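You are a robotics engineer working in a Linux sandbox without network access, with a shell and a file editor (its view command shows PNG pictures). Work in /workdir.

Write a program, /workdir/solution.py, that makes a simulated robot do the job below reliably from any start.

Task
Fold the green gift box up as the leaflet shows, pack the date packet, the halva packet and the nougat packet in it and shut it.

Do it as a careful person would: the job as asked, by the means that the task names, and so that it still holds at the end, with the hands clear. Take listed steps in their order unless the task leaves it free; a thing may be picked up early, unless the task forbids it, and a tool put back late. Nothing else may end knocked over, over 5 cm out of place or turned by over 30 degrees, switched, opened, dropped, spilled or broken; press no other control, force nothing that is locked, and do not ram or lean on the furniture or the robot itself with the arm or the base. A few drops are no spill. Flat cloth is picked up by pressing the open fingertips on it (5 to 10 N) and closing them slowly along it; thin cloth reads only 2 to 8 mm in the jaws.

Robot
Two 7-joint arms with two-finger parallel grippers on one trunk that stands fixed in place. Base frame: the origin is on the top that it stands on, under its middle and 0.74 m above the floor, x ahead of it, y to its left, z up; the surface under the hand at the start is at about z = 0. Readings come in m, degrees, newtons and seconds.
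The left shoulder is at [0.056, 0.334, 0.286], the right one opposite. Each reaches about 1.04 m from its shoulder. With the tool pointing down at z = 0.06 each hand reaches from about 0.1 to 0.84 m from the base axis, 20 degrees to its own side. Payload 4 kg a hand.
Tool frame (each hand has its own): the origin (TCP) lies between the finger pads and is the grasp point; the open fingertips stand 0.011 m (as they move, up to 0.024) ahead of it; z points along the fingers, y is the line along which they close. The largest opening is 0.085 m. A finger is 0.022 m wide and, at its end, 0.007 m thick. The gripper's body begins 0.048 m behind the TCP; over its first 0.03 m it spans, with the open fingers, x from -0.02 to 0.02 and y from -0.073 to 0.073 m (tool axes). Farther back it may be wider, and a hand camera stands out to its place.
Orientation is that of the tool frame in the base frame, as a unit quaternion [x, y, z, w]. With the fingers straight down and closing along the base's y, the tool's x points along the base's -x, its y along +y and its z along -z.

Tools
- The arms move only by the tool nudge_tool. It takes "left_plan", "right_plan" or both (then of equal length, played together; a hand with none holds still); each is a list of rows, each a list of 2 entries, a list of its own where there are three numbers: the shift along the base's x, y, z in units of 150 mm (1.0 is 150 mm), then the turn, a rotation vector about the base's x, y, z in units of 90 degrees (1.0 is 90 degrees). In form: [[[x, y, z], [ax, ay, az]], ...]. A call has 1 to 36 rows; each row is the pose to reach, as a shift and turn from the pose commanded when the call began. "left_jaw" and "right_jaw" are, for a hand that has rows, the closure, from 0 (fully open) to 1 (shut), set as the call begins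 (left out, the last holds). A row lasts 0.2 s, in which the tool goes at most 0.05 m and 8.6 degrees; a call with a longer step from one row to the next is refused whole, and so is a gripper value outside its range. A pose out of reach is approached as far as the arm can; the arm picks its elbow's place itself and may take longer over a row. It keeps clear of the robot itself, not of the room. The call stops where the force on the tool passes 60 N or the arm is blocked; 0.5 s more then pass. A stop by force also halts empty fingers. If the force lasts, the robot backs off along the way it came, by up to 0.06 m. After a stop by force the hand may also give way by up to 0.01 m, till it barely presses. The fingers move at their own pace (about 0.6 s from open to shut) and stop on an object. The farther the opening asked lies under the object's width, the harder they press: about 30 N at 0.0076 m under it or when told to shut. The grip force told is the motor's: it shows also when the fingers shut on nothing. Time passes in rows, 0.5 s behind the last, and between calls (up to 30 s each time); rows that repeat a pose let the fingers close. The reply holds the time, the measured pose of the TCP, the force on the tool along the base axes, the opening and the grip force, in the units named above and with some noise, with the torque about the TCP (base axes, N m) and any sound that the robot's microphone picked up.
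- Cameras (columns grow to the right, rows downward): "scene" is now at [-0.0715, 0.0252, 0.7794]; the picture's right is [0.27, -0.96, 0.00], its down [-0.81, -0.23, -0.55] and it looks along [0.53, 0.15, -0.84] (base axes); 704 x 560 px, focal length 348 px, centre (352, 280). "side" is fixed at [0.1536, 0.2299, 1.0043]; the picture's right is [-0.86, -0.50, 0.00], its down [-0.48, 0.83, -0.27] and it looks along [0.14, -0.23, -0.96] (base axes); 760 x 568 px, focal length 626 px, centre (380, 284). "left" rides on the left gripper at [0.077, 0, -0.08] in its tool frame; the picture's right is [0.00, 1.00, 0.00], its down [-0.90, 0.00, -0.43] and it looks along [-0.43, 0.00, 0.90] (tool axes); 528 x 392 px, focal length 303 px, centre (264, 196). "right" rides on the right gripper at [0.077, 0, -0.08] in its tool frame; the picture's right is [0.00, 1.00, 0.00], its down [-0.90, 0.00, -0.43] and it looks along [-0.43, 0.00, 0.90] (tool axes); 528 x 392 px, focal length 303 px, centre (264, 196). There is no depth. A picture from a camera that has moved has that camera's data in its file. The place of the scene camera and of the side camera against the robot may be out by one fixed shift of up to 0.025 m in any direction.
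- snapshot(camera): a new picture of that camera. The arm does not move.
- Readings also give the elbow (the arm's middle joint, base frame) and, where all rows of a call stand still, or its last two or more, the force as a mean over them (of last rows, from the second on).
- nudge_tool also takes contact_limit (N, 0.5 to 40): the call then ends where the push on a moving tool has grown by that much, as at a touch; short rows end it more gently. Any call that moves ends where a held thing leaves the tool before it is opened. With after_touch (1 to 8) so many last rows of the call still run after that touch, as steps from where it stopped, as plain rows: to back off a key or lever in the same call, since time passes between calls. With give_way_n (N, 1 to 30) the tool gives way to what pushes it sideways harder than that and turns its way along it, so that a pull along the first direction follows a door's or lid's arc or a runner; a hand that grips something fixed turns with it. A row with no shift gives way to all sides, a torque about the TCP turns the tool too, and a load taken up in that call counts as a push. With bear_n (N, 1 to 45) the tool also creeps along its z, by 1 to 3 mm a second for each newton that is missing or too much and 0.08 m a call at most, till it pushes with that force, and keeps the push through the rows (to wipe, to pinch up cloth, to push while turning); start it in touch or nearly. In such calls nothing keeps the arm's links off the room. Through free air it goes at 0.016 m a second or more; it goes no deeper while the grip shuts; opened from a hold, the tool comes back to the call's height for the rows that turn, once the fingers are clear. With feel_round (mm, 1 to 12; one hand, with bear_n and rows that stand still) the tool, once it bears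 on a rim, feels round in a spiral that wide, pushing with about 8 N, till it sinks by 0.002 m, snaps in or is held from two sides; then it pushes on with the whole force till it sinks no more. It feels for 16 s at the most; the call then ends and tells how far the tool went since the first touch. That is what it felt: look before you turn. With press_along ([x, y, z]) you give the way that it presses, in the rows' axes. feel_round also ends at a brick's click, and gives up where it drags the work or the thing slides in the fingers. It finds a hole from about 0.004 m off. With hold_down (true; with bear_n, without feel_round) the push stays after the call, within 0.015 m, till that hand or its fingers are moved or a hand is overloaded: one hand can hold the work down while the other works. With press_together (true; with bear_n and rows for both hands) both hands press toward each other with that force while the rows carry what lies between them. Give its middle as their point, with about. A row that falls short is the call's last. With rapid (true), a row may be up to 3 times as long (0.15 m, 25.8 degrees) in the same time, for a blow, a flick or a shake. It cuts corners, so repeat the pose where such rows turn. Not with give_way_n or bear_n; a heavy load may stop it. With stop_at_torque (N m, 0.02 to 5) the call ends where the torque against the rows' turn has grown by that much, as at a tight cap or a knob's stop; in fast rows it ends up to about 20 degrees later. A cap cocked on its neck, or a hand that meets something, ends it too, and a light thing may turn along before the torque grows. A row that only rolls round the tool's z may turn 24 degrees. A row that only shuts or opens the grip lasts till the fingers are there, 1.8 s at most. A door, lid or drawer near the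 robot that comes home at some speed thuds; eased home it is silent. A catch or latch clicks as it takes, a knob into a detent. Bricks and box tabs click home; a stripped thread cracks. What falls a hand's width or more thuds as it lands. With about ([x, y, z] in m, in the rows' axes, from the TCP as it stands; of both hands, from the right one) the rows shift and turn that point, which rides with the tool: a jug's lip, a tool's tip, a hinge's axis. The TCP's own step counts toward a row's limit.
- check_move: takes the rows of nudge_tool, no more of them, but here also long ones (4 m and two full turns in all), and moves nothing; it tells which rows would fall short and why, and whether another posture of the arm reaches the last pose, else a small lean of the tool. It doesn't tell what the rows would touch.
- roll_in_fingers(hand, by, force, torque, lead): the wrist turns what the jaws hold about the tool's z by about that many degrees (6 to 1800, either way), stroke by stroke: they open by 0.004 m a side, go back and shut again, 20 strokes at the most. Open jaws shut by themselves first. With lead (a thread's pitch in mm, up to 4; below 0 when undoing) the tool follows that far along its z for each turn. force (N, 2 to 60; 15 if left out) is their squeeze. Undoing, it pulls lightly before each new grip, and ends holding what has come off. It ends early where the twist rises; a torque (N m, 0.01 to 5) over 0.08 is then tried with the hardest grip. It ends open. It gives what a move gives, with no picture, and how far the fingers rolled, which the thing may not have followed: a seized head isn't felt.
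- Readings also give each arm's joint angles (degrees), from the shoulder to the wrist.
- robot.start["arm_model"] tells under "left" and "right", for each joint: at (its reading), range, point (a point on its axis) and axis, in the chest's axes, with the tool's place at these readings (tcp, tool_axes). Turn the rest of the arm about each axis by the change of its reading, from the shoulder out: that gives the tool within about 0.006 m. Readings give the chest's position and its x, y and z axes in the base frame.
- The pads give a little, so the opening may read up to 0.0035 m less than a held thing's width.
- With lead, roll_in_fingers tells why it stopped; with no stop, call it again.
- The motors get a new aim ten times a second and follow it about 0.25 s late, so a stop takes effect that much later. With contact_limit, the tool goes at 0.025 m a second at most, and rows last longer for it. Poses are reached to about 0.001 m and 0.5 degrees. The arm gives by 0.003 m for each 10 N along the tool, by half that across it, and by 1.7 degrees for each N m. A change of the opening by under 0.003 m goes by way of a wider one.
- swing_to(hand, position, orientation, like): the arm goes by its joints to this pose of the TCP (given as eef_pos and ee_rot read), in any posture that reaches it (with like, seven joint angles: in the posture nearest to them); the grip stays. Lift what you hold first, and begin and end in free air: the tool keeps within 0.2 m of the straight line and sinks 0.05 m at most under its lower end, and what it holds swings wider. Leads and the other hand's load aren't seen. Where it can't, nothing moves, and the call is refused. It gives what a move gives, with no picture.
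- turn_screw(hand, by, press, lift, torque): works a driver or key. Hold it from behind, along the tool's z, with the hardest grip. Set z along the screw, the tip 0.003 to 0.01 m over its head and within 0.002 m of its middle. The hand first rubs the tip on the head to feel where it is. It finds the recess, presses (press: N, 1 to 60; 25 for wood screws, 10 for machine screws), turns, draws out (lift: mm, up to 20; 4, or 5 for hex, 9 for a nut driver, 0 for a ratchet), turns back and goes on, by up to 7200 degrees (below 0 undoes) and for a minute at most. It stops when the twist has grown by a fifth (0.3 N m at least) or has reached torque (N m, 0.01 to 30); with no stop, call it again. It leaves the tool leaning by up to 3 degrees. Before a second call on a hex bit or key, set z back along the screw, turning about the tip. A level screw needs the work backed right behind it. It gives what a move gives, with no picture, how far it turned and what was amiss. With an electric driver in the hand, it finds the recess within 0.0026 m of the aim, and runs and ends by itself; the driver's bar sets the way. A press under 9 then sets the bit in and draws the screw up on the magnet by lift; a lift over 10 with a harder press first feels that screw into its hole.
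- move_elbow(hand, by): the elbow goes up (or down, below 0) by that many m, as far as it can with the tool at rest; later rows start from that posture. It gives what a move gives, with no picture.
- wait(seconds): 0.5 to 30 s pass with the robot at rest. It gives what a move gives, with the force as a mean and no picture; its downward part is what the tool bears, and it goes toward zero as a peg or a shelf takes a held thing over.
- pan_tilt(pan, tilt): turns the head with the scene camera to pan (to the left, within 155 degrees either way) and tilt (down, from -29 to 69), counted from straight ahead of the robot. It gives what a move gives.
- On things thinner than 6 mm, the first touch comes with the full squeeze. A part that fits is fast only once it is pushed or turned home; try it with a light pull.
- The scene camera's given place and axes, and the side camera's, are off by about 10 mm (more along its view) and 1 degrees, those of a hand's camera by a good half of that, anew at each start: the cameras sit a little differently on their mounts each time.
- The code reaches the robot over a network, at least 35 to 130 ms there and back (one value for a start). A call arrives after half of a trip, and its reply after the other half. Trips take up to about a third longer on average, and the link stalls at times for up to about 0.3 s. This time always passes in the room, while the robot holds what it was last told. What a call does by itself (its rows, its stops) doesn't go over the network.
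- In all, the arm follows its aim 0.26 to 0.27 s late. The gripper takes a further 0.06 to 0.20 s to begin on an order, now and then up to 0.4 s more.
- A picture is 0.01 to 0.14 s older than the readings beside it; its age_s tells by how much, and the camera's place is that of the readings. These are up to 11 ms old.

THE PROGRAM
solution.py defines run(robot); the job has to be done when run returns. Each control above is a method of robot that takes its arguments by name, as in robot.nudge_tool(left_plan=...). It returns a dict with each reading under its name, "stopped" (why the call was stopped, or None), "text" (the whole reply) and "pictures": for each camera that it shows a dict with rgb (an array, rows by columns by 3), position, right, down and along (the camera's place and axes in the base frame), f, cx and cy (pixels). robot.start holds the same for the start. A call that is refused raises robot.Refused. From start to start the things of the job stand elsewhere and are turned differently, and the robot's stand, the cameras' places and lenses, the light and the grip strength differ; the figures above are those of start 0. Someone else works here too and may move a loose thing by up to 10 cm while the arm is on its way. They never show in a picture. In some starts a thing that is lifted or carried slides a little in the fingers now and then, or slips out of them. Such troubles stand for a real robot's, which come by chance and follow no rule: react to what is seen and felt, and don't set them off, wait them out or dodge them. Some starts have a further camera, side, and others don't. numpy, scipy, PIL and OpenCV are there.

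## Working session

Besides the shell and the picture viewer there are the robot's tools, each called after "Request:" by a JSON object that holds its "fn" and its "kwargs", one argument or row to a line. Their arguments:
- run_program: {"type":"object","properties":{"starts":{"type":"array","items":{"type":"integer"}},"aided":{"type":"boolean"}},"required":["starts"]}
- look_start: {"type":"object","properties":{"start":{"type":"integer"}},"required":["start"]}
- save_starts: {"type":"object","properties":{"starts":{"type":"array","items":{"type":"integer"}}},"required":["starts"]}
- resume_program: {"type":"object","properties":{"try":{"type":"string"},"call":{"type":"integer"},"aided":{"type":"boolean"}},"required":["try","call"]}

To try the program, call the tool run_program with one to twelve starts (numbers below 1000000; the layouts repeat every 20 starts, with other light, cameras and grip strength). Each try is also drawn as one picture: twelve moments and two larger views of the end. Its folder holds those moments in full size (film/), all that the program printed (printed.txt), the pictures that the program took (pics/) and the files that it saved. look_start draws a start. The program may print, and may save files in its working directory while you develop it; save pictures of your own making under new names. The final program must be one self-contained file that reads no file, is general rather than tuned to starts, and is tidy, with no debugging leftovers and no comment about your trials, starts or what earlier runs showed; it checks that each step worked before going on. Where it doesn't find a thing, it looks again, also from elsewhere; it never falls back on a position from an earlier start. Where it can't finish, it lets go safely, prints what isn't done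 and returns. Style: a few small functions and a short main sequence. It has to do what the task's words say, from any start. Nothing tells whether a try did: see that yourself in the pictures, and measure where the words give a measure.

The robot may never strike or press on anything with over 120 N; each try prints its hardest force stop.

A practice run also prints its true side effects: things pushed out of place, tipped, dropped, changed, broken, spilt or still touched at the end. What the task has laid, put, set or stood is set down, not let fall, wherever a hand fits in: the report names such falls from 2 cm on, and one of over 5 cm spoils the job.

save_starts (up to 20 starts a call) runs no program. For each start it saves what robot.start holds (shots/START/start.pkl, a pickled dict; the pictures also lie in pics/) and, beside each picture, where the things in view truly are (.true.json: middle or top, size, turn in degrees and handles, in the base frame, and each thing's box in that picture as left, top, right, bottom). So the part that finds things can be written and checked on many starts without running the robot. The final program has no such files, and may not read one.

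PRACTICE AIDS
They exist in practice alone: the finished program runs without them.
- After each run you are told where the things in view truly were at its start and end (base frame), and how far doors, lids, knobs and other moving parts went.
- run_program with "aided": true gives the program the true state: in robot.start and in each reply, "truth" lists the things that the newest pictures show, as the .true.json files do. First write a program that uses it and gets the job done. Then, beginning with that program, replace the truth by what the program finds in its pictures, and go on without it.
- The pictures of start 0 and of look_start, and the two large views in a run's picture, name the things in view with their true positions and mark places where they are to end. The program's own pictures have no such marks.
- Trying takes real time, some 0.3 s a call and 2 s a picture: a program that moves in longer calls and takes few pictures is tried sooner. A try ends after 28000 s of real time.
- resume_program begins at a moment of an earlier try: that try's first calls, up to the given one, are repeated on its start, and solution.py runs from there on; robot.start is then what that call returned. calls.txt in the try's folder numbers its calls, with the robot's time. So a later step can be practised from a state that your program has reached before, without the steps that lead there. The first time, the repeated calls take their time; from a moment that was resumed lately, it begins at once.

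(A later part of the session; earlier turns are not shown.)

```bash
cd /workdir; md5sum solution.py dev/solution_v4.py; ls; ls -d */096* 096* 2>/dev/null; cat /tmp/ends.py; cat /tmp/packed.py
```

```text
167e3d17f7d5e4c45ada93fd648d32bd  solution.py
167e3d17f7d5e4c45ada93fd648d32bd  dev/solution_v4.py
__pycache__
dev
pics
runs
shots
solution.py
src
src_bak_0120
src_bak_0640
src_bak_1300
src_bak_1500
start0
v
runs/096_start213
runs/096_start215
runs/096_start216
runs/096_start217
runs/096_start218
runs/096_start223
runs/096_start231
runs/096_start232
runs/096_start239
runs/096_start243
runs/096_start250
runs/096_start254
import sys,glob
from PIL import Image, ImageDraw
rs=sys.argv[1:]; W=400; H=297; c=3
o=Image.new('RGB',(W*c,H*((len(rs)+c-1)//c)))
for k,r in enumerate(rs):
    f=sorted(glob.glob(f'/workdir/runs/{r}/pics/*_right.png'))[-1]
    im=Image.open(f).convert('RGB').resize((W,H)); ImageDraw.Draw(im).text((4,4),r,fill=(255,255,0)); o.paste(im,(W*(k%c),H*(k//c)))
o.save('/workdir/v/a.png')
import sys,glob,numpy as np
from PIL import Image, ImageDraw
from scipy import ndimage
rs=sys.argv[1:]; W=400; H=400; c=3
o=Image.new('RGB',(W*c,H*((len(rs)+c-1)//c)))
for k,r in enumerate(rs):
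    f=sorted(glob.glob(f'/workdir/runs/{r}/pics/*_scene.png'))[-2]
    im=Image.open(f).convert('RGB')
    a=np.asarray(im).astype(float)
    g=(a[...,1]-a[...,0]>0.08*(a[...,1]+a[...,0]))&(a[...,1]>1.05*a[...,2])
    g[:200]=False
    l,n=ndimage.label(ndimage.binary_opening(g,iterations=2)); s=ndimage.sum(g,l,range(1,n+1)); y,x=ndimage.center_of_mass(l==np.argmax(s)+1)
    im=im.crop((int(x)-90,int(y)-80,int(x)+90,int(y)+100)).resize((W,H),Image.LANCZOS); ImageDraw.Draw(im).text((4,4),r+' '+f.split('/')[-1],fill=(255,0,0)); o.paste(im,(W*(k%c),H*(k//c)))
o.save('/workdir/v/b.png')
```

```bash
cd /workdir; R=$(cd runs; ls -d 096*); python3 /tmp/ends.py $R; python3 /tmp/packed.py $R; cat runs/096_start231/printed.txt; cat runs/096_start231/calls.txt | head -150
```

```text
Stopped: the card does not stay folded. Not done: fold the right side, fold the left side, fold the left wing, fold the right wing, fold the flap, pack the date packet, pack the halva packet, pack the nougat packet, shut the lid.
1 0.8 s nudge_tool
2 3.7 s nudge_tool
3 9.6 s swing_to
4 17.1 s swing_to
5 17.2 s snapshot
6 21.4 s nudge_tool
7 21.5 s snapshot
8 24.5 s nudge_tool
9 24.6 s snapshot
10 27.8 s nudge_tool
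11 27.9 s snapshot
12 28.7 s nudge_tool
13 32.6 s nudge_tool
14 36.0 s swing_to
15 37.5 s swing_to
16 40.6 s nudge_tool
17 40.7 s snapshot
18 43.8 s nudge_tool
19 43.9 s snapshot
20 46.9 s nudge_tool
21 47.0 s snapshot
22 47.9 s nudge_tool
23 51.1 s nudge_tool
24 52.1 s swing_to
25 54.4 s swing_to
26 54.9 s snapshot
27 56.2 s snapshot
28 59.5 s snapshot
29 70.2 s check_move
30 72.3 s nudge_tool
31 72.4 s snapshot
32 73.7 s nudge_tool
33 75.8 s nudge_tool
34 77.6 s nudge_tool
35 79.1 s nudge_tool
36 79.9 s nudge_tool
37 82.1 s nudge_tool
38 84.3 s nudge_tool
39 85.8 s nudge_tool
40 90.3 s nudge_tool
41 92.0 s nudge_tool
42 93.8 s nudge_tool
43 95.0 s nudge_tool
44 98.7 s nudge_tool
45 99.7 s swing_to
46 102.1 s swing_to
47 102.2 s snapshot
48 116.0 s nudge_tool
49 119.5 s nudge_tool
50 121.6 s nudge_tool
51 123.8 s nudge_tool
52 126.2 s nudge_tool
53 127.1 s nudge_tool
54 129.0 s nudge_tool
55 130.0 s swing_to
56 131.8 s swing_to
57 131.9 s snapshot
58 146.2 s nudge_tool
59 147.0 s nudge_tool
60 148.9 s nudge_tool
61 149.0 s snapshot
62 154.3 s nudge_tool
63 155.5 s nudge_tool
64 160.5 s nudge_tool
65 163.6 s nudge_tool
66 165.4 s nudge_tool
67 176.0 s wait
68 177.6 s nudge_tool
69 179.9 s nudge_tool
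70 181.5 s nudge_tool
71 182.3 s nudge_tool
72 186.7 s nudge_tool
73 189.1 s swing_to
74 190.8 s swing_to
75 190.9 s snapshot
76 191.8 s snapshot
77 206.9 s nudge_tool
78 207.8 s nudge_tool
79 208.6 s nudge_tool
80 210.4 s nudge_tool
81 210.5 s snapshot
82 215.8 s nudge_tool
83 216.9 s nudge_tool
84 221.9 s nudge_tool
85 222.0 s snapshot
86 225.7 s nudge_tool
87 227.2 s nudge_tool
88 228.3 s nudge_tool
89 233.3 s nudge_tool
90 234.4 s nudge_tool
91 235.6 s nudge_tool
92 240.6 s nudge_tool
93 243.0 s nudge_tool
94 253.7 s wait
95 255.0 s nudge_tool
96 256.4 s nudge_tool
97 258.9 s nudge_tool
98 260.0 s nudge_tool
99 261.8 s nudge_tool
100 262.6 s nudge_tool
101 266.9 s nudge_tool
102 268.5 s swing_to
103 269.9 s swing_to
104 270.0 s snapshot
105 270.8 s snapshot
106 282.5 s nudge_tool
107 284.4 s nudge_tool
108 286.6 s nudge_tool
109 289.6 s nudge_tool
110 290.4 s nudge_tool
111 292.6 s nudge_tool
112 293.6 s swing_to
113 295.0 s swing_to
114 295.1 s snapshot
115 307.5 s nudge_tool
116 308.9 s nudge_tool
117 309.7 s nudge_tool
118 311.6 s nudge_tool
119 311.7 s snapshot
120 319.5 s nudge_tool
121 322.8 s nudge_tool
122 325.5 s nudge_tool
123 329.1 s wait
124 331.3 s nudge_tool
125 334.7 s nudge_tool
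126 339.1 s nudge_tool
127 342.7 s wait
128 346.4 s nudge_tool
129 348.0 s nudge_tool
130 348.8 s nudge_tool
131 353.5 s nudge_tool
132 354.9 s swing_to
133 356.1 s swing_to
134 356.3 s snapshot
135 357.0 s snapshot
136 366.4 s nudge_tool
137 368.2 s nudge_tool
138 370.2 s nudge_tool
139 372.9 s nudge_tool
140 373.7 s nudge_tool
141 376.0 s nudge_tool
142 376.9 s swing_to
143 377.9 s swing_to
144 378.0 s snapshot
145 390.1 s nudge_tool
146 390.9 s nudge_tool
147 392.7 s nudge_tool
148 392.8 s snapshot
149 398.1 s nudge_tool
150 400.8 s nudge_tool
```

View /workdir/v/a.png

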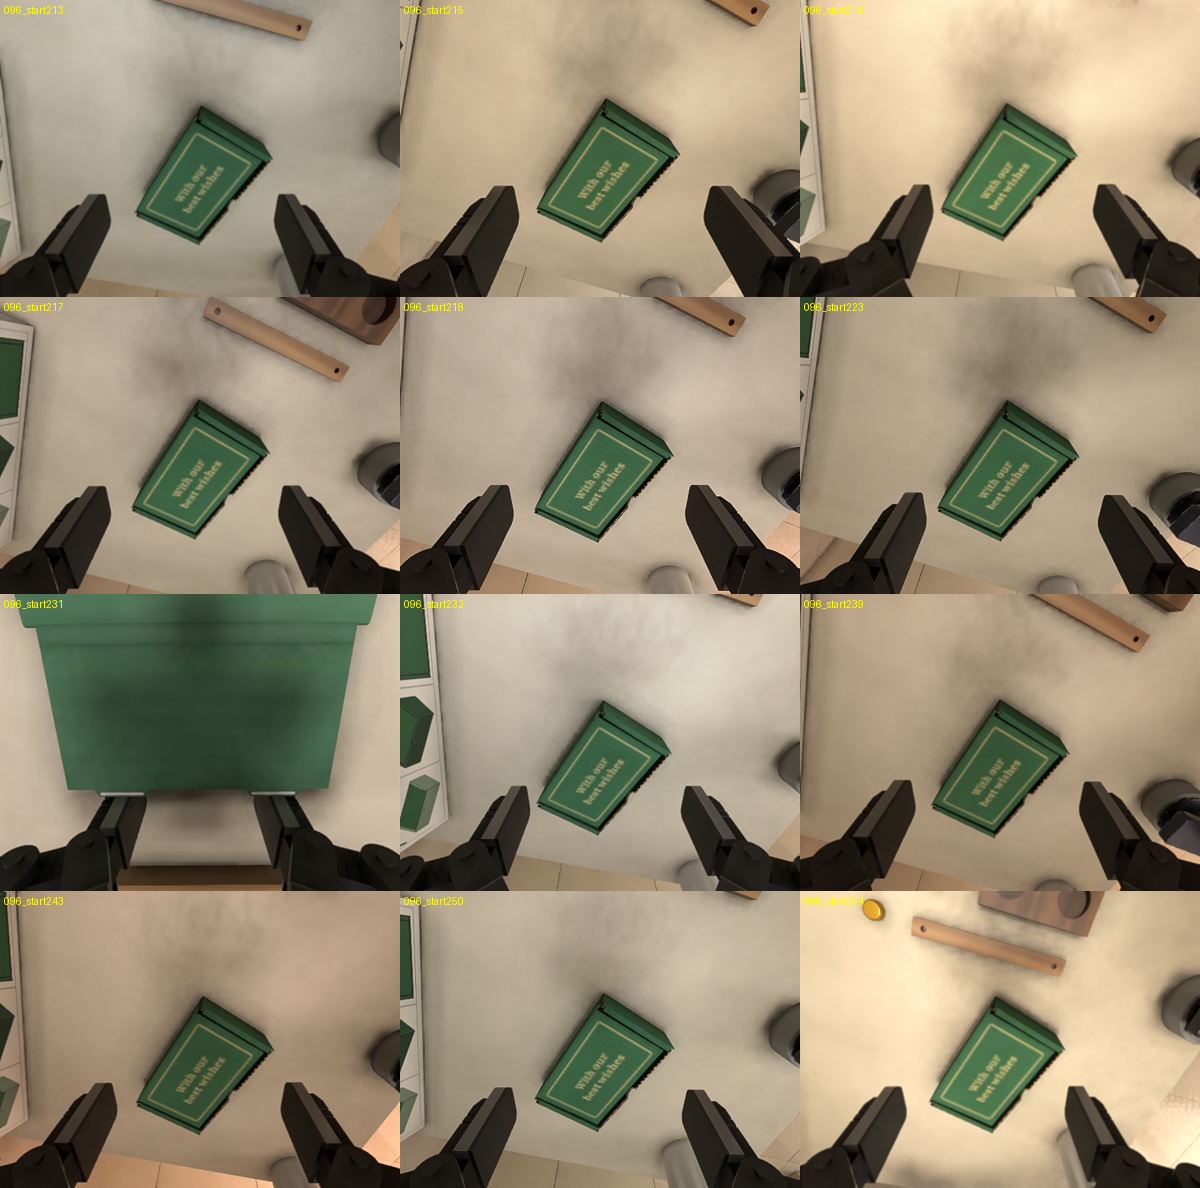

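View /workdir/v/b.png

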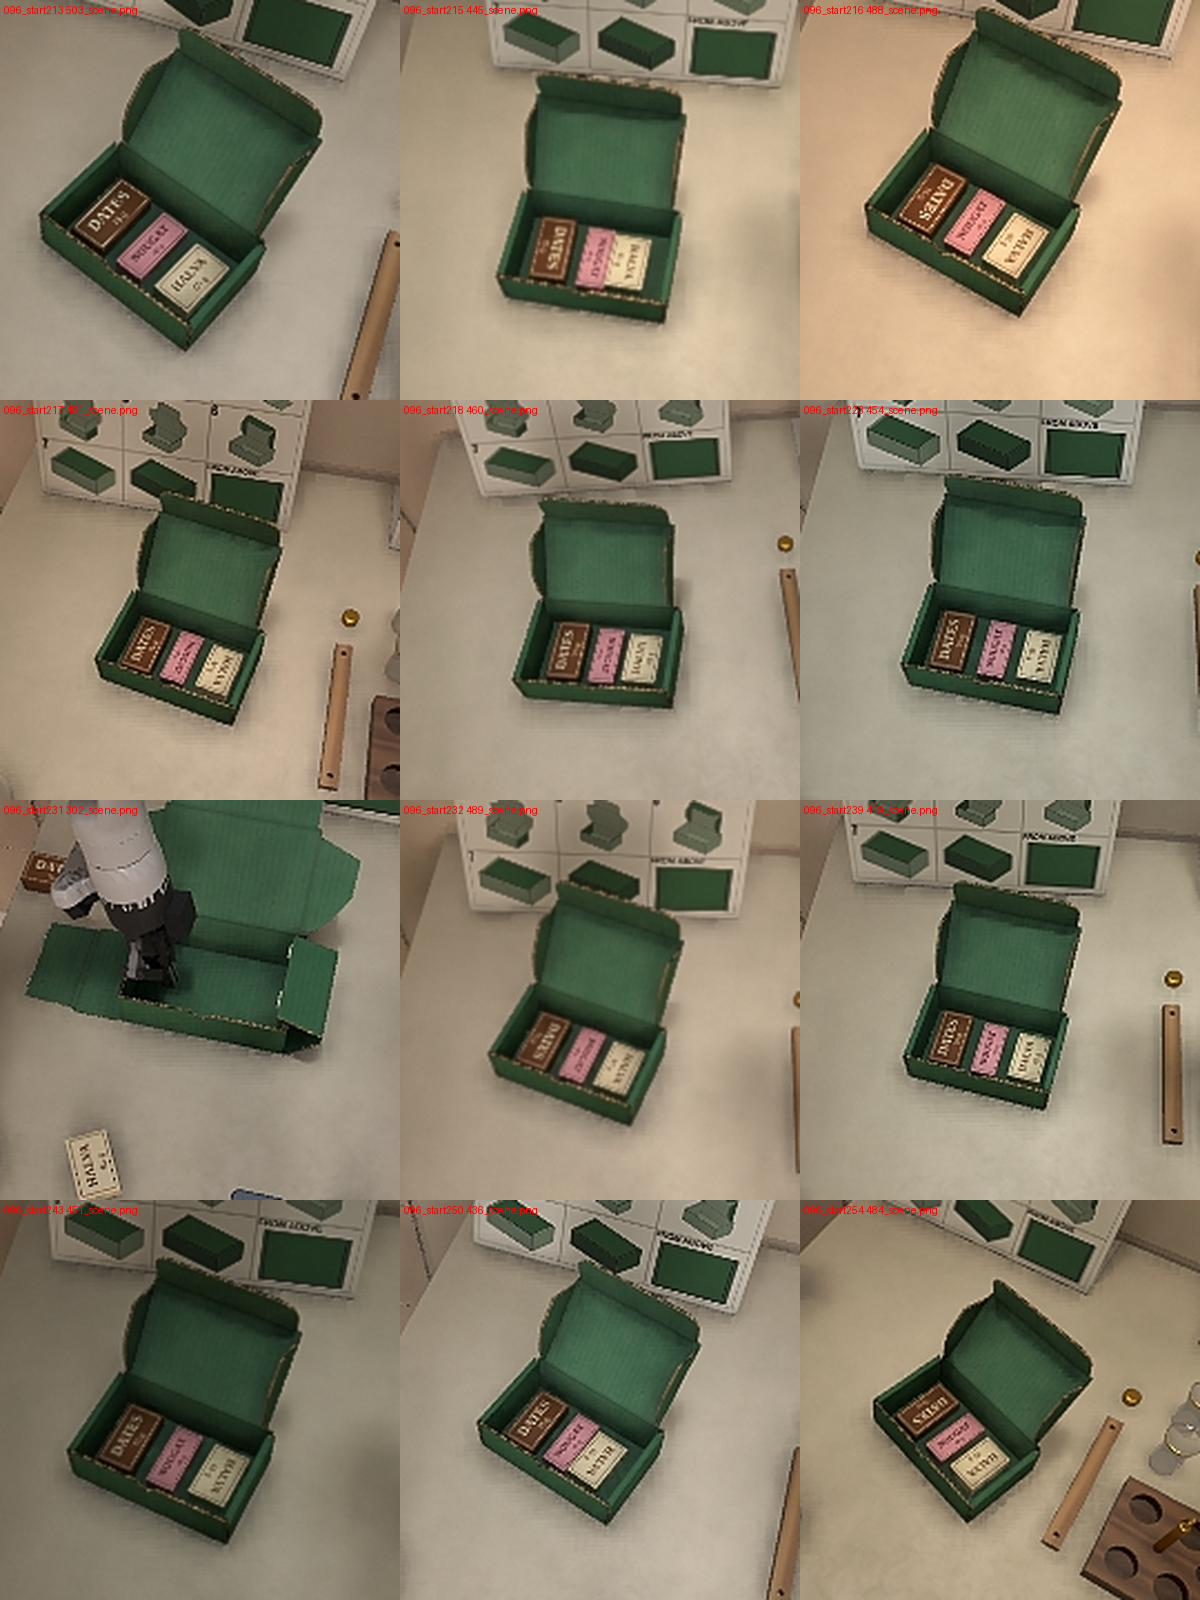

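```bash
cd /workdir; cat src/f_plan.py src/g_job.py src/h_main.py
```

```text
# ---------------------------------------------------------------- choosing places

UPPER_ARM, FOREARM, WRIST = 420.8, 314.3, 309


def unit(vectors):
    return vectors / np.linalg.norm(vectors, axis=-1, keepdims=True)


def shortfall(margin, wanted):
    return 4 * np.maximum(0, 1 - margin / wanted) ** 2


def elbow_and_wrist(hand, poses, swivel):
    """Where they are, from the shoulder, when the elbow is swung outward by that angle."""
    wrist = (poses[..., :3, 3] - WRIST * poses[..., :3, 2] - SHOULDER[hand]).astype(np.float32)
    stretch, ahead = np.linalg.norm(wrist, axis=-1, keepdims=True), unit(wrist)
    leftward = unit(np.cross([0, 0, 1], ahead))
    sideways = cos(swivel) * np.cross(ahead, leftward) + sin(swivel) * SIGN[hand] * leftward
    bend = np.clip((stretch ** 2 + UPPER_ARM ** 2 - FOREARM ** 2) / (2 * stretch * UPPER_ARM), -1, 1)
    return UPPER_ARM * (bend * ahead + np.sqrt(1 - bend ** 2) * sideways), wrist


def reach_margin(hand, paths):
    """How far the elbow and wrist joints stay from their ends along each path, in about degrees."""
    margins = []
    for swivel in (-25, 10, 50):
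        elbow, wrist = elbow_and_wrist(hand, paths, swivel)
        x, y, z = np.einsum('pki,pkij->jpk', unit(wrist - elbow), paths[..., :3, :3])
        pitch, roll = np.degrees([np.arccos(np.clip(z, -1, 1)), np.unwrap(np.arctan2(y, x))])
        margins.append(np.minimum(117 - pitch, 175 - abs(roll)))
    stretch = np.linalg.norm(wrist, axis=-1)
    return np.min([np.max(margins, axis=0), (stretch - 240) / 2.5, (715 - stretch) / 5], axis=(0, 2))


def arm_margin(hand, paths):
    """How far a wrist stays from the other upper arm along the two hands' paths, beyond what they need."""
    other = OTHER[hand]
    wrist = elbow_and_wrist(hand, paths[hand], 0)[1] + SHOULDER[hand] - SHOULDER[other]
    elbow = elbow_and_wrist(other, paths[other], -10)[0]
    nearest = elbow * np.clip((wrist * elbow).sum(axis=-1, keepdims=True) / UPPER_ARM ** 2, 0, 1)
    return np.linalg.norm(wrist - nearest, axis=-1).min(axis=1) - 85


def home_margin(hand, paths):
    """How far a hand stays from the other one's home along each path, beyond what they need."""
    return np.linalg.norm(paths[..., :2, 3] - HOME[OTHER[hand]][:2, 3], axis=-1).min(axis=1) - 170


def both_paths(moves, poses):
    """Both hands' poses at the same moments, from home and back, if the moves are made in each of the frames."""
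    home = {hand: np.broadcast_to(pose, poses.shape) for hand, pose in HOME.items()}
    moments = [home]
    for move in moves:
        moments += [{**moments[-1], move.hand: poses @ pose} for pose in move.path]
    return {hand: np.stack([moment[hand] for moment in moments + [home]], axis=1) for hand in SIGN}


def strain(moves, poses):
    """How near the moves bring the arms to their limits and to each other."""
    paths = both_paths(moves, poses)
    return sum(shortfall(reach_margin(hand, paths[hand]), 8) + shortfall(arm_margin(hand, paths), 25) +
               shortfall(home_margin(hand, paths[hand]), 40) for hand in SIGN)


def hand_points(opening):
    """Points on the fingertips, the knuckles, the body and the camera, in the tool frame."""
    parts = (rectangle(22, opening + 14, finger_length(opening)), rectangle(40, 122 + opening / 3.5, -63),
             rectangle(76, 76, -70), rectangle(30, 40, -50) + (80, 0, 0))
    return np.vstack([np.vstack([corners, along_outline(corners, 30)[0]]) for corners in parts])


def thinned(points):
    """The lowest of the points in each square centimetre."""
    points = points[np.argsort(points[:, 2])]
    return points[np.unique(points[:, :2] // 10, axis=0, return_index=True)[1]]


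def swept(moves):
    points, last = [], {}
    for move in moves:
        start, opening = last.get(move.hand, (move.path[0], 0))
        last[move.hand] = move.path[-1], opening if move.opening is None else move.opening
        shape = hand_points(last[move.hand][1])
        points += [apply(pose, shape) for pose, in in_rows([start], zip(move.path), 25)]
    points = np.vstack(points)
    return thinned(points[points[:, 2] < 200])


def box_points(folds):
    sides = [apply(pose, along_outline(np.array([(x, y, 0) for x, y in PANELS[name][3]]), 8)[0])
             for name, pose in panel_poses(folds).items()]
    return thinned(np.vstack(sides))


def cells_under(points):
    """The cells of TABLE inside the points' convex outline."""
    mask = np.zeros(TABLE.shape[:2], np.uint8)
    corners = np.round((points[:, 1::-1] - TABLE[0, 0, ::-1]) / CELL).astype(np.int32)
    return cv2.fillConvexPoly(mask, cv2.convexHull(corners), 1) > 0


def cells_at(points):
    mask = np.zeros(TABLE.shape[:2], bool)
    mask[tuple(np.clip((points[:, :2] - TABLE[0, 0]) // CELL, 0, np.subtract(mask.shape, 1)).astype(int).T)] = True
    return mask


def distance_to(cells):
    """Each cell's distance from the marked ones; below zero inside them."""
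    return CELL * (ndimage.distance_transform_edt(~cells) - ndimage.distance_transform_edt(cells)).astype(np.float32)


def room(distances, poses, points, height=25):
    """For each pose, how far the points stay from things that are that high at their rim and rise inward."""
    flat = np.einsum('pij,nj->pni', poses[:, :2, :2], points[:, :2]) + poses[:, None, :2, 3]
    cells = ((flat - TABLE[0, 0]) / CELL)[..., ::-1].astype(np.float32)
    away = cv2.remap(distances, cells, None, cv2.INTER_LINEAR, borderMode=cv2.BORDER_REPLICATE)
    return (away + 0.6 * np.maximum(points[:, 2] - height, 0)).min(axis=1)


def shadow(points, view):
    """The cells of TABLE that a thing with these corners stands on or hides."""
    eye = view.pose[:3, 3]
    return cells_under(np.vstack([points, eye + (points - eye) * eye[2] / (eye[2] - points[:, 2:])]))


MAST = cells_under(rectangle(92, 46) + (20, 0, 0))
COLUMNS = [rectangle(120, 110, 340) + point * (1, 1, 0) for point in SHOULDER.values()]


def risk(moves, poses, low, tall):
    """How near the moves come to low things, tall things and the arms' limits, if made in each of the frames."""
    points = swept(moves)
    return shortfall(room(low, poses, points), 10) + shortfall(room(tall, poses, points, np.inf), 12) + strain(moves, poses)


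def things_on_table(view, box, packets):
    """The cells of TABLE that hold something other than the flat blank and the packets."""
    ours = [shadow(corners, view) for corners in COLUMNS + [apply(packet.pose, rectangle(*packet.size)) for packet in packets]]
    free = bare_table(view, box) | (distance_to(np.any(ours, axis=0)) < 18)
    return np.any([ndimage.binary_opening(~free, np.ones((4, 4))), *map(cells_under, COLUMNS)], axis=0)


def footprint(packet):
    return cells_under(apply(packet.pose, rectangle(*packet.size)))


def frames(places):
    poses = np.tile(np.eye(4), (len(places), 1, 1))
    poses[:, :3, :3] = Rotation.from_rotvec(np.radians(places) * (0, 0, 1)).as_matrix()
    poses[:, :2, 3] = places[:, :2]
    return poses


BOX_PLACES = list(itertools.product(range(240, 421, 15), range(20, 341, 20), range(-36, 37, 9)))
PACKET_PLACES = frames(np.array(list(itertools.product(range(90, 611, 20), range(-320, 561, 20), range(-180, 180, 30)))))


def choose_place(box, folds, stage, things, packets):
    """The pose to bring the box to for the stage's steps, and the points that box and hands pass on the way and there."""
    places = np.array([place_of(box), *BOX_PLACES])
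    poses, halfway = frames(places), frames((places + places[0]) / 2)
    travel = np.linalg.norm((places - places[0]) * (1, 1, 3), axis=1)
    low, tall = distance_to(things), distance_to(MAST)
    routines = [step.hold + step.work for step in stage]
    outline, hands, fingers = box_points(folds), swept(sum(routines, [])), swept(towing(folds)[0])
    moving = 1 + travel / 250 + risk(towing(folds)[0], poses, low, tall)
    moving += shortfall(np.minimum(room(low, halfway, outline), room(low, poses, outline)), 8)
    cost = sum(risk(moves, poses, low, tall) for moves in routines) + (travel > 0) * moving
    there = [(poses, outline), (poses, hands)]
    on_way = [(np.broadcast_to(box, poses.shape), fingers), (halfway, outline), (halfway, fingers), (poses, fingers)]
    for packet in packets:
        away = distance_to(footprint(packet))
        staying, going = (np.min([room(away, *part) for part in parts], axis=0) for parts in (there, on_way))
        cost += np.minimum(np.maximum(shortfall(staying, 12), (travel > 0) * shortfall(going, 12)), 1.2)
    best = cost.argmin()
    return poses[best], np.vstack([apply(where[best], points) for where, points in (there + on_way if best else there)])


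def plan_stages(box, folds, stages, things, packets):
    """The box's pose for the first stage, the points passed in all of them, and the packets that lie in the way."""
    places, passed, blocking = [box], [], []
    for stage in stages:
        free = [packet for packet in packets if packet.name not in blocking]
        place, points = choose_place(places[-1], folds, stage, things, free)
        blocking += [packet.name for packet in free if room(distance_to(footprint(packet)), np.eye(4)[None], points)[0] < 5]
        places, passed = places + [place], passed + [points]
        folds = {**folds, **{crease: angle for step in stage for crease, angle in step.folds.items()}}
    return places[1:], thinned(np.vstack(passed)), blocking


def grasp(hand, packet, lean=0, offset=0):
    """The way down around a packet, in its frame."""
    pose = at((offset, 0, max(packet.grip_height, 4 + 11 * abs(sin(lean)))), tool(0, lean), packet.size[1])
    return Move(hand, [over(pose), shift(z=120) @ pose, shift(z=35) @ pose, pose], packet.size[1] + 22)


def heading(hand, pose):
    """The pose's yaw, counted the way round that the wrist can turn from home."""
    return (place_of(pose)[2] - 135 * SIGN[hand] + 180) % 360 - 180 + 135 * SIGN[hand]


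def within(box, pose):
    return np.all(abs((np.linalg.inv(box) @ pose)[:2, 3]) < (59, 92))


def route(hand, start, end, box, folds):
    """A carried packet's poses from above the start to above the end: round the mast and the lid, turning in the open."""
    def way_out(pose):
        x, y, _ = (np.linalg.inv(box) @ pose)[:3, 3]
        if x < 10 or 'back' not in folds or within(box, pose):
            return [pose[:2, 3], np.maximum(pose[:2, 3], (180, -np.inf))]
        side = np.copysign(max(abs(y), 200), y)
        return list(apply(box, [(x, y, 0), (x, side, 0), (-20, side, 0)])[:, :2])

    first, last = way_out(start), way_out(end)[::-1]
    points = first + [(first[-1] + last[0]) / 2] + last
    yaws = np.interp(range(len(points)), (1, len(points) - 2), (heading(hand, start), heading(hand, end)))
    return shift(z=90) @ frames(np.c_[points, yaws])


def grasp_choices(packet, low, tall, goal=None):
    """Grasps by rising risk, each with the packet turned end for end as the grasp has it. For a goal they are upright."""
    choices = []
    for hand, end, lean, offset in itertools.product(SIGN, (0, 180), (0, -18, 18, -36, 36), (0, -20, 20)):
        if goal is None or lean == offset == 0:
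            move, pose = grasp(hand, packet, lean, offset), packet.pose @ spin(z=end)
            cost = risk([move], pose[None], low, tall)[0] + (abs(lean) + abs(offset)) / 60
            cost -= SIGN[hand] * (pose[1, 3] - 100) / 2000
            if goal is not None:
                cost += strain([move], goal[None])[0] + abs(heading(hand, pose) - heading(hand, goal)) / 900
            choices.append((cost, move, packet._replace(pose=pose)))
    return sorted(choices, key=lambda choice: choice[0])


def choose_spots(packet, move, table, passed, low, tall):
    """Where to set a packet down with that grasp, best first: on the table, clear of the passed points, easy to grasp."""
    outline = along_outline(rectangle(*packet.size[:2]), 10)[0]
    poses = PACKET_PLACES[room(distance_to(~table), PACKET_PLACES, outline) > 0]
    needed = distance_to(np.any([ndimage.binary_dilation(cells_at(passed[passed[:, 2] < height]), iterations=reach)
                                 for height, reach in ((30, 4), (45, 2))], axis=0))
    cost = shortfall(room(needed, poses, outline), 15) + shortfall(room(low, poses, outline), 15)
    cost += risk([move], poses, low, tall) + risk([grasp(move.hand, packet)], poses, low, tall)
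    cost += np.linalg.norm(poses[:, :2, 3] - packet.pose[:2, 3], axis=1) / 500
    for _ in range(3):
        spot = poses[cost.argmin()]
        yield spot
        cost += 5 * (np.linalg.norm(poses[:, :2, 3] - spot[:2, 3], axis=1) < 70)


# ---------------------------------------------------------------- the job

SLOTS = {'date': 1, 'halva': -1, 'nougat': 0}
LOOKOUTS = ((250, 300), (250, -50), (480, 300), (480, -50))


def folded(stages):
    return {crease: angle for stage in stages for step in stage for crease, angle in step.folds.items()}


class Job:
    """What is known of the box, the loose packets and the table, and the work on them."""

    def __init__(self, robot):
        self.arms, self.eyes = Arms(robot), Eyes(robot)
        self.folds, self.shape, self.packets, self.set_aside = {}, {}, {packet.name: packet for packet in PACKETS}, {}
        self.box = self.centres = self.things = self.table = self.other_green = None

    def survey(self):
        self.arms.go_home(turning=False)
        self.box = calibrate(self.arms, self.eyes)
        view = self.eyes.view()
        self.centres = TABLE[::2, ::2][distance_to(bare_table(view, self.box))[::2, ::2] < 50]
        self.other_green = ndimage.binary_dilation(greenness(view.rgb) > 0, iterations=2)
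        self.other_green &= ~ndimage.binary_dilation(silhouette(view, self.box, {}), iterations=5)
        self.find_packets(view)
        self.things = things_on_table(view, self.box, self.packets.values())
        outlines = [apply(packet.pose, rectangle(*packet.size)) for packet in self.packets.values()]
        self.table = cells_under(np.vstack([*outlines, apply(self.box, box_points({})), *COLUMNS]))

    def look(self):
        """With the hands at home, finds the box and the loose packets anew."""
        view = self.eyes.view()
        self.box = locate(view, self.box, self.shape)
        self.find_packets(view)

    def find_packets(self, view):
        hidden = cv2.dilate(silhouette(view, self.box, self.shape), np.ones((9, 9)))
        for name, packet in self.packets.items():
            near = self.centres if packet.pose is None else around(packet.pose, 112, 8)
            score, seen = search_packet(view, packet, near)
            if score > 0.6:
                self.packets[name] = seen
            elif packet.pose is None:
                self.packets[name] = self.search(seen)
            elif not cv2.remap(hidden, view.project(packet.pose[None, None, :3, 3]).astype(np.float32), None, 0):
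                score, seen = search_packet(view, packet, around(packet.pose, 8))
                self.packets[name] = seen if score > 0.3 else self.search(packet)

    def search(self, packet):
        """Looks for a packet with the hands' cameras."""
        finds = []
        for x, y in (np.clip(packet.pose[:2, 3], (250, -150), (480, 400)), *LOOKOUTS):
            views = look_around(self.arms, self.eyes, 'left' if y > 100 else 'right', (x, y))
            finds += [search_packet(view, packet, self.centres) for view in views]
            score, seen = max(finds, key=lambda find: find[0])
            if score > 0.72:
                break
        if score < 0.55:
            raise Trouble(f'the {packet.name} packet is nowhere to be seen')
        return seen

    def in_box(self, packet):
        return 'flap' in self.folds and within(self.box, packet.pose)

    def check_box(self):
        if apart(locate(self.eyes.view(), self.box, self.shape), self.box) > 9:
            raise Trouble('the box has moved')

    def check_edge(self, hand):
        if not edge_is_up(self.eyes.view(hand), self.arms.pose(hand), self.arms.opening(hand)):
            raise Trouble('the edge of the card has not come up')

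    def obstacles(self, name, *boxes):
        """The distances from the low and from the tall things that a hand has to mind when it handles that packet."""
        low = [footprint(packet) for packet in self.packets.values() if packet.name != name]
        height = 65 if self.in_box(self.packets[name]) else 30
        upright = [points[points[:, 2] > height] for points in (apply(box, box_points(folds)) for box, folds in boxes)]
        tall = [cells_under(points) for points in upright if len(points)]
        return distance_to(np.any([self.things, *low], axis=0)), distance_to(np.any([MAST, *tall], axis=0))

    def prepare(self, stages):
        """Sets aside the packets that would be in the way or hard to grasp, and moves the box to suit the first stage."""
        tows = 0
        for _ in range(20):
            self.look()
            loose = {name: packet for name, packet in self.packets.items() if not self.in_box(packet)}
            places, passed, blocking = plan_stages(self.box, self.folds, stages, self.things, loose.values())
            finished = places[-1], folded(FOLDING)
            awkward = [name for name, packet in loose.items()
                       if np.linalg.norm(packet.pose[:2, 3] - self.set_aside.get(name, np.inf)) > 15
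                       and (name in blocking or grasp_choices(packet, *self.obstacles(name, finished), places[-1])[0][0] > 1)]
            try:
                if awkward:
                    self.move_packet(awkward[0], passed, finished)
                elif apart(places[0], self.box) > 1 and tows < 3:
                    tows += 1
                    self.move_box(places[0])
                else:
                    return
            except Trouble as trouble:
                self.recover(trouble, SIGN)
        raise Trouble('the box cannot be got ready')

    def recover(self, trouble, hands):
        print(f'{trouble}; trying again')
        self.arms.let_go(hands)
        self.arms.go_home()

    def move_box(self, goal):
        grip, release = towing(self.folds)
        self.arms.perform(grip, self.box)
        way = [between(self.box, goal, part) for part in np.linspace(0, 1, 7)]
        self.arms.go({move.hand: [box @ move.path[-1] for box in way] for move in grip}, 10)
        self.arms.perform(release, goal)
        self.arms.go_home()
        self.box = goal

    def carry(self, choices, goals_for):
        """Carries a packet with the first grasp and goal whose whole way is in reach. Returns the hand."""
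        for move, packet, goal in ((move, packet, goal) for _, move, packet in choices[:12] for goal in goals_for(move, packet)):
            hand, down = move.hand, move.path[-1]
            way = route(hand, packet.pose, goal, self.box, self.folds) @ down
            if self.arms.can_go(hand, [*packet.pose @ move.path, *way, goal @ down]):
                break
        else:
            raise Trouble(f'no hand gets at the {packet.name} packet')
        way[0], reached = shift(z=90) @ self.grip(move, packet), 0
        try:
            for reached, pose in enumerate(way):
                self.arms.go({hand: [pose]}, 25)
                self.check_grip(hand, packet)
            if within(self.box, goal):
                self.check_box()
            self.set_down(hand, packet, down[2, 3])
        except Trouble:
            if self.holds(hand, packet):
                with suppress(Trouble):
                    self.arms.go({hand: way[reached::-1]}, 25)
                self.set_down(hand, packet, down[2, 3])
            else:
                self.packets[packet.name] = packet._replace(pose=frame(*place_of(way[reached])))
            raise
        self.packets[packet.name] = packet._replace(pose=goal)
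        return hand

    def grip(self, move, packet):
        """Looks at a packet from close by and grips it, with the fingers less open if they meet something. Returns their pose."""
        hand, (_, hover, near, down) = move.hand, move.path
        self.arms.perform([move._replace(path=move.path[:2])], packet.pose)
        score, seen = search_packet(self.eyes.view(hand), packet, around(packet.pose, 24))
        pose = min((seen.pose @ spin(z=end) for end in (0, 180)), key=lambda pose: apart(pose, packet.pose))
        if score < 0.5 or apart(pose, packet.pose) > 20:
            self.arms.go_home()
            self.packets[packet.name] = self.search(packet)
            raise Trouble(f'the {packet.name} packet is not where it was')
        for opening, gap in ((move.opening, 5), (packet.size[1] + 6, 24)):
            self.arms.go({hand: [pose @ hover, pose @ near]}, opening=opening)
            self.arms.go({hand: [pose @ down]}, 10, contact_limit=6)
            if self.arms.pose(hand)[2, 3] < down[2, 3] + gap:
                break
        else:
            raise Trouble(f'the fingers met something above the {packet.name} packet')
        self.arms.go({hand: [self.arms.aims[hand]] * 4}, opening=packet.size[1] - 9)
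        self.check_grip(hand, packet)
        return pose @ down

    def holds(self, hand, packet):
        return abs(self.arms.opening(hand) - packet.size[1]) < 6

    def check_grip(self, hand, packet):
        if not self.holds(hand, packet):
            raise Trouble(f'the {packet.name} packet is not in the fingers')

    def set_down(self, hand, packet, height):
        """Lowers the packet in the fingers until it stands, and only then lets go."""
        above = self.arms.aims[hand]
        self.arms.go({hand: [shift(z=height - 3 - above[2, 3]) @ above]}, 10, contact_limit=3)
        self.check_grip(hand, packet)
        if self.arms.pose(hand)[2, 3] > height + 18:
            raise Trouble(f'something is under the {packet.name} packet')
        self.arms.go({hand: [self.arms.aims[hand]] * 3}, opening=packet.size[1] + 5)
        self.arms.go({hand: [above]}, 15)

    def move_packet(self, name, passed, finished):
        now = self.box, self.folds
        low, tall = self.obstacles(name, now, finished)
        self.carry(grasp_choices(self.packets[name], *self.obstacles(name, now)),
                   lambda move, packet: choose_spots(packet, move, self.table, passed, low, tall))
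        self.set_aside[name] = self.packets[name].pose[:2, 3]
        self.arms.go_home()

    def pack(self, name):
        """Sets a packet on the box's floor and slides it to its side, where the open fingers would not fit."""
        side, placed = SLOTS[name], False
        for tries_left in reversed(range(8)):
            self.prepare([PACKING])
            goal = self.box @ shift(4, 26 * side if side else -3)
            choices = grasp_choices(self.packets[name], *self.obstacles(name, (self.box, self.folds)), goal)
            try:
                hand, placed = self.carry(choices, lambda *_: [goal]), True
                self.attempt([], slide_packet(hand, side) if side else [*gather_packets(hand)])
            except Trouble as trouble:
                self.recover(trouble, SIGN)
            if (placed or not tries_left) and self.in_slot(name):
                del self.packets[name]
                return
        raise Trouble(f'the {name} packet cannot be packed')

    def in_slot(self, name):
        view = self.eyes.view()
        self.box = locate(view, self.box, self.shape)
        top = apply(self.box, [(x, 55 * SLOTS[name] + y, 23) for x in range(-10, 31, 2) for y in range(-10, 11, 2)])
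        return np.mean(greenness(view.sample(view.project(top[None]))) > 0) < 0.3

    def attempt(self, hold, work):
        """Holds the box and works on it. Returns whether the moves ran to their end."""
        try:
            self.arms.perform(hold, self.box)
            self.check_box()
            for move in work:
                self.arms.perform([move], self.box)
                if move.lifts_edge:
                    self.check_edge(move.hand)
            self.arms.go_home()
        except Trouble as trouble:
            self.recover(trouble, (work[0].hand, OTHER[work[0].hand]))
            return False
        return True

    def shows(self, view, changes, ignored):
        """Keeps that change to the folds which the picture agrees with best. Returns whether it is the first one."""
        shapes = [{**self.folds, **change} for change in changes]
        fits = [compare(view, self.box, shape, ignored) for shape in shapes]
        best = np.argmin([wrong - 0.005 * area * (k == 0) for k, (wrong, area, _) in enumerate(fits)])
        self.shape, (wrong, area, self.box) = shapes[best], fits[best]
        return best == 0 and wrong < 0.17 * area

    def fold(self, step, rest_of_stage, later_stages):
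        """Does a step of the leaflet, and again if it was cut short, the tabs did not click or the picture does not show it."""
        clicks = self.arms.clicks + step.clicks
        changes = [{crease: np.interp(part, (0, 1), (self.folds.get(crease, 0), angle)) for crease, angle in step.folds.items()}
                   for part in (1, 0.5, 0)]
        for tries_left in reversed(range(4)):
            work = step.again if any(map(self.shape.get, step.folds)) else step.work
            self.prepare([(step._replace(work=work), *rest_of_stage), *later_stages])
            ended = self.attempt(step.hold, work)
            felt = self.arms.clicks >= clicks if step.clicks else ended
            if self.shows(self.eyes.view(), changes, self.other_green) and (felt or not tries_left):
                self.folds = self.shape
                return
        raise Trouble('the card does not stay folded')

    def shut(self):
        """Shuts the lid from wherever it stands, until a hand's camera sees from the side that it stays down."""
        hold, release = press_rim()
        for _ in range(4):
            elevation = self.shape['lid'] + 87
            if elevation < 100:
                self.prepare([SHUTTING])
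                work = [*swing_lid(), *tuck_lid(120)]
            else:
                work = [*catch_lid(elevation), *tuck_lid(elevation)] if elevation < 155 else [*press_lid()]
            self.attempt(hold, work + release)
            self.arms.go({'right': [self.box @ at((70, -110, HIGH), tool(-237))]}, opening=85)
            view = self.eyes.view('right')
            self.arms.go_home()
            if self.shows(view, LID_SHAPES, np.False_):
                return
        raise Trouble('the lid does not stay shut')


def tasks(job):
    """The parts of the job in their order, each with its name."""
    stages = FOLDING + (PACKING,)
    yield 'look at the table', job.survey
    for number, stage in enumerate(FOLDING):
        for k, step in enumerate(stage):
            yield step.name, partial(job.fold, step, stage[k + 1:], stages[number + 1:])
    for name in SLOTS:
        yield f'pack the {name} packet', partial(job.pack, name)
    yield 'shut the lid', job.shut


def run(robot):
    job = Job(robot)
    to_do = dict(tasks(job))
    try:
        for name, task in list(to_do.items()):
            task()
            del to_do[name]
        print('The box is folded, packed and shut.')
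    except (Trouble, robot.Refused) as trouble:
        print(f'Stopped: {trouble}. Not done: {", ".join(to_do)}.')
        job.arms.let_go(SIGN)
```

```bash
cd /workdir; ls runs/096_start231 runs/096_start231/pics | head -120; sed -n 150,330p runs/096_start231/calls.txt | awk '{printf "%s:%s ", $1, substr($4,1,5)}'
```

```text
runs/096_start231:
calls.txt
film
film.png
pics
printed.txt
solution.py

runs/096_start231/pics:
000_left.json
000_left.png
000_right.json
000_right.png
000_scene.json
000_scene.png
000_side.json
000_side.png
007_scene.json
007_scene.png
009_left.json
009_left.png
012_left.json
012_left.png
014_left.json
014_left.png
022_right.json
022_right.png
024_right.json
024_right.png
027_right.json
027_right.png
033_scene.json
033_scene.png
034_scene.json
034_scene.png
035_scene.json
035_scene.png
039_right.json
039_right.png
059_scene.json
059_scene.png
072_scene.json
072_scene.png
077_scene.json
077_scene.png
094_scene.json
094_scene.png
095_scene.json
095_scene.png
101_scene.json
101_scene.png
106_left.json
106_left.png
128_scene.json
128_scene.png
129_scene.json
129_scene.png
139_scene.json
139_scene.png
145_scene.json
145_scene.png
162_scene.json
162_scene.png
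163_scene.json
163_scene.png
173_scene.json
173_scene.png
177_scene.json
177_scene.png
199_scene.json
199_scene.png
200_scene.json
200_scene.png
204_scene.json
204_scene.png
208_right.json
208_right.png
234_scene.json
234_scene.png
235_scene.json
235_scene.png
239_scene.json
239_scene.png
265_scene.json
265_scene.png
266_scene.json
266_scene.png
270_scene.json
270_scene.png
297_scene.json
297_scene.png
298_scene.json
298_scene.png
302_scene.json
302_scene.png
328_scene.json
328_scene.png
150:nudge 151:wait 152:nudge 153:nudge 154:nudge 155:wait 156:nudge 157:nudge 158:nudge 159:nudge 160:nudge 161:wait 162:nudge 163:nudge 164:nudge 165:nudge 166:swing 167:swing 168:snaps 169:snaps 170:nudge 171:nudge 172:nudge 173:snaps 174:nudge 175:nudge 176:nudge 177:snaps 178:nudge 179:nudge 180:nudge 181:nudge 182:nudge 183:nudge 184:nudge 185:nudge 186:nudge 187:nudge 188:nudge 189:nudge 190:nudge 191:nudge 192:nudge 193:nudge 194:nudge 195:nudge 196:nudge 197:nudge 198:nudge 199:swing 200:swing 201:snaps 202:snaps 203:nudge 204:nudge 205:nudge 206:snaps 207:nudge 208:nudge 209:nudge 210:nudge 211:nudge 212:nudge 213:nudge 214:nudge 215:nudge 216:nudge 217:nudge 218:nudge 219:nudge 220:nudge 221:nudge 222:nudge 223:nudge 224:nudge 225:nudge 226:nudge 227:nudge 228:nudge 229:swing 230:swing 231:snaps 232:snaps 233:nudge 234:nudge 235:nudge 236:snaps 237:nudge 238:nudge 239:nudge 240:nudge 241:nudge 242:nudge 243:nudge 244:nudge 245:nudge 246:nudge 247:nudge 248:nudge 249:nudge 250:nudge 251:nudge 252:nudge 253:nudge 254:nudge 255:nudge 256:nudge 257:nudge 258:nudge 259:nudge 260:swing 261:swing 262:snaps 263:snaps 264:nudge 265:nudge 266:nudge 267:snaps 268:nudge 269:nudge 270:nudge 271:nudge 272:nudge 273:nudge 274:nudge 275:nudge 276:nudge 277:nudge 278:nudge 279:nudge 280:nudge 281:nudge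 282:nudge 283:nudge 284:nudge 285:nudge 286:nudge 287:nudge 288:nudge 289:nudge 290:swing 291:swing 292:snaps 293:nudge 294:nudge 295:nudge 296:nudge 
```

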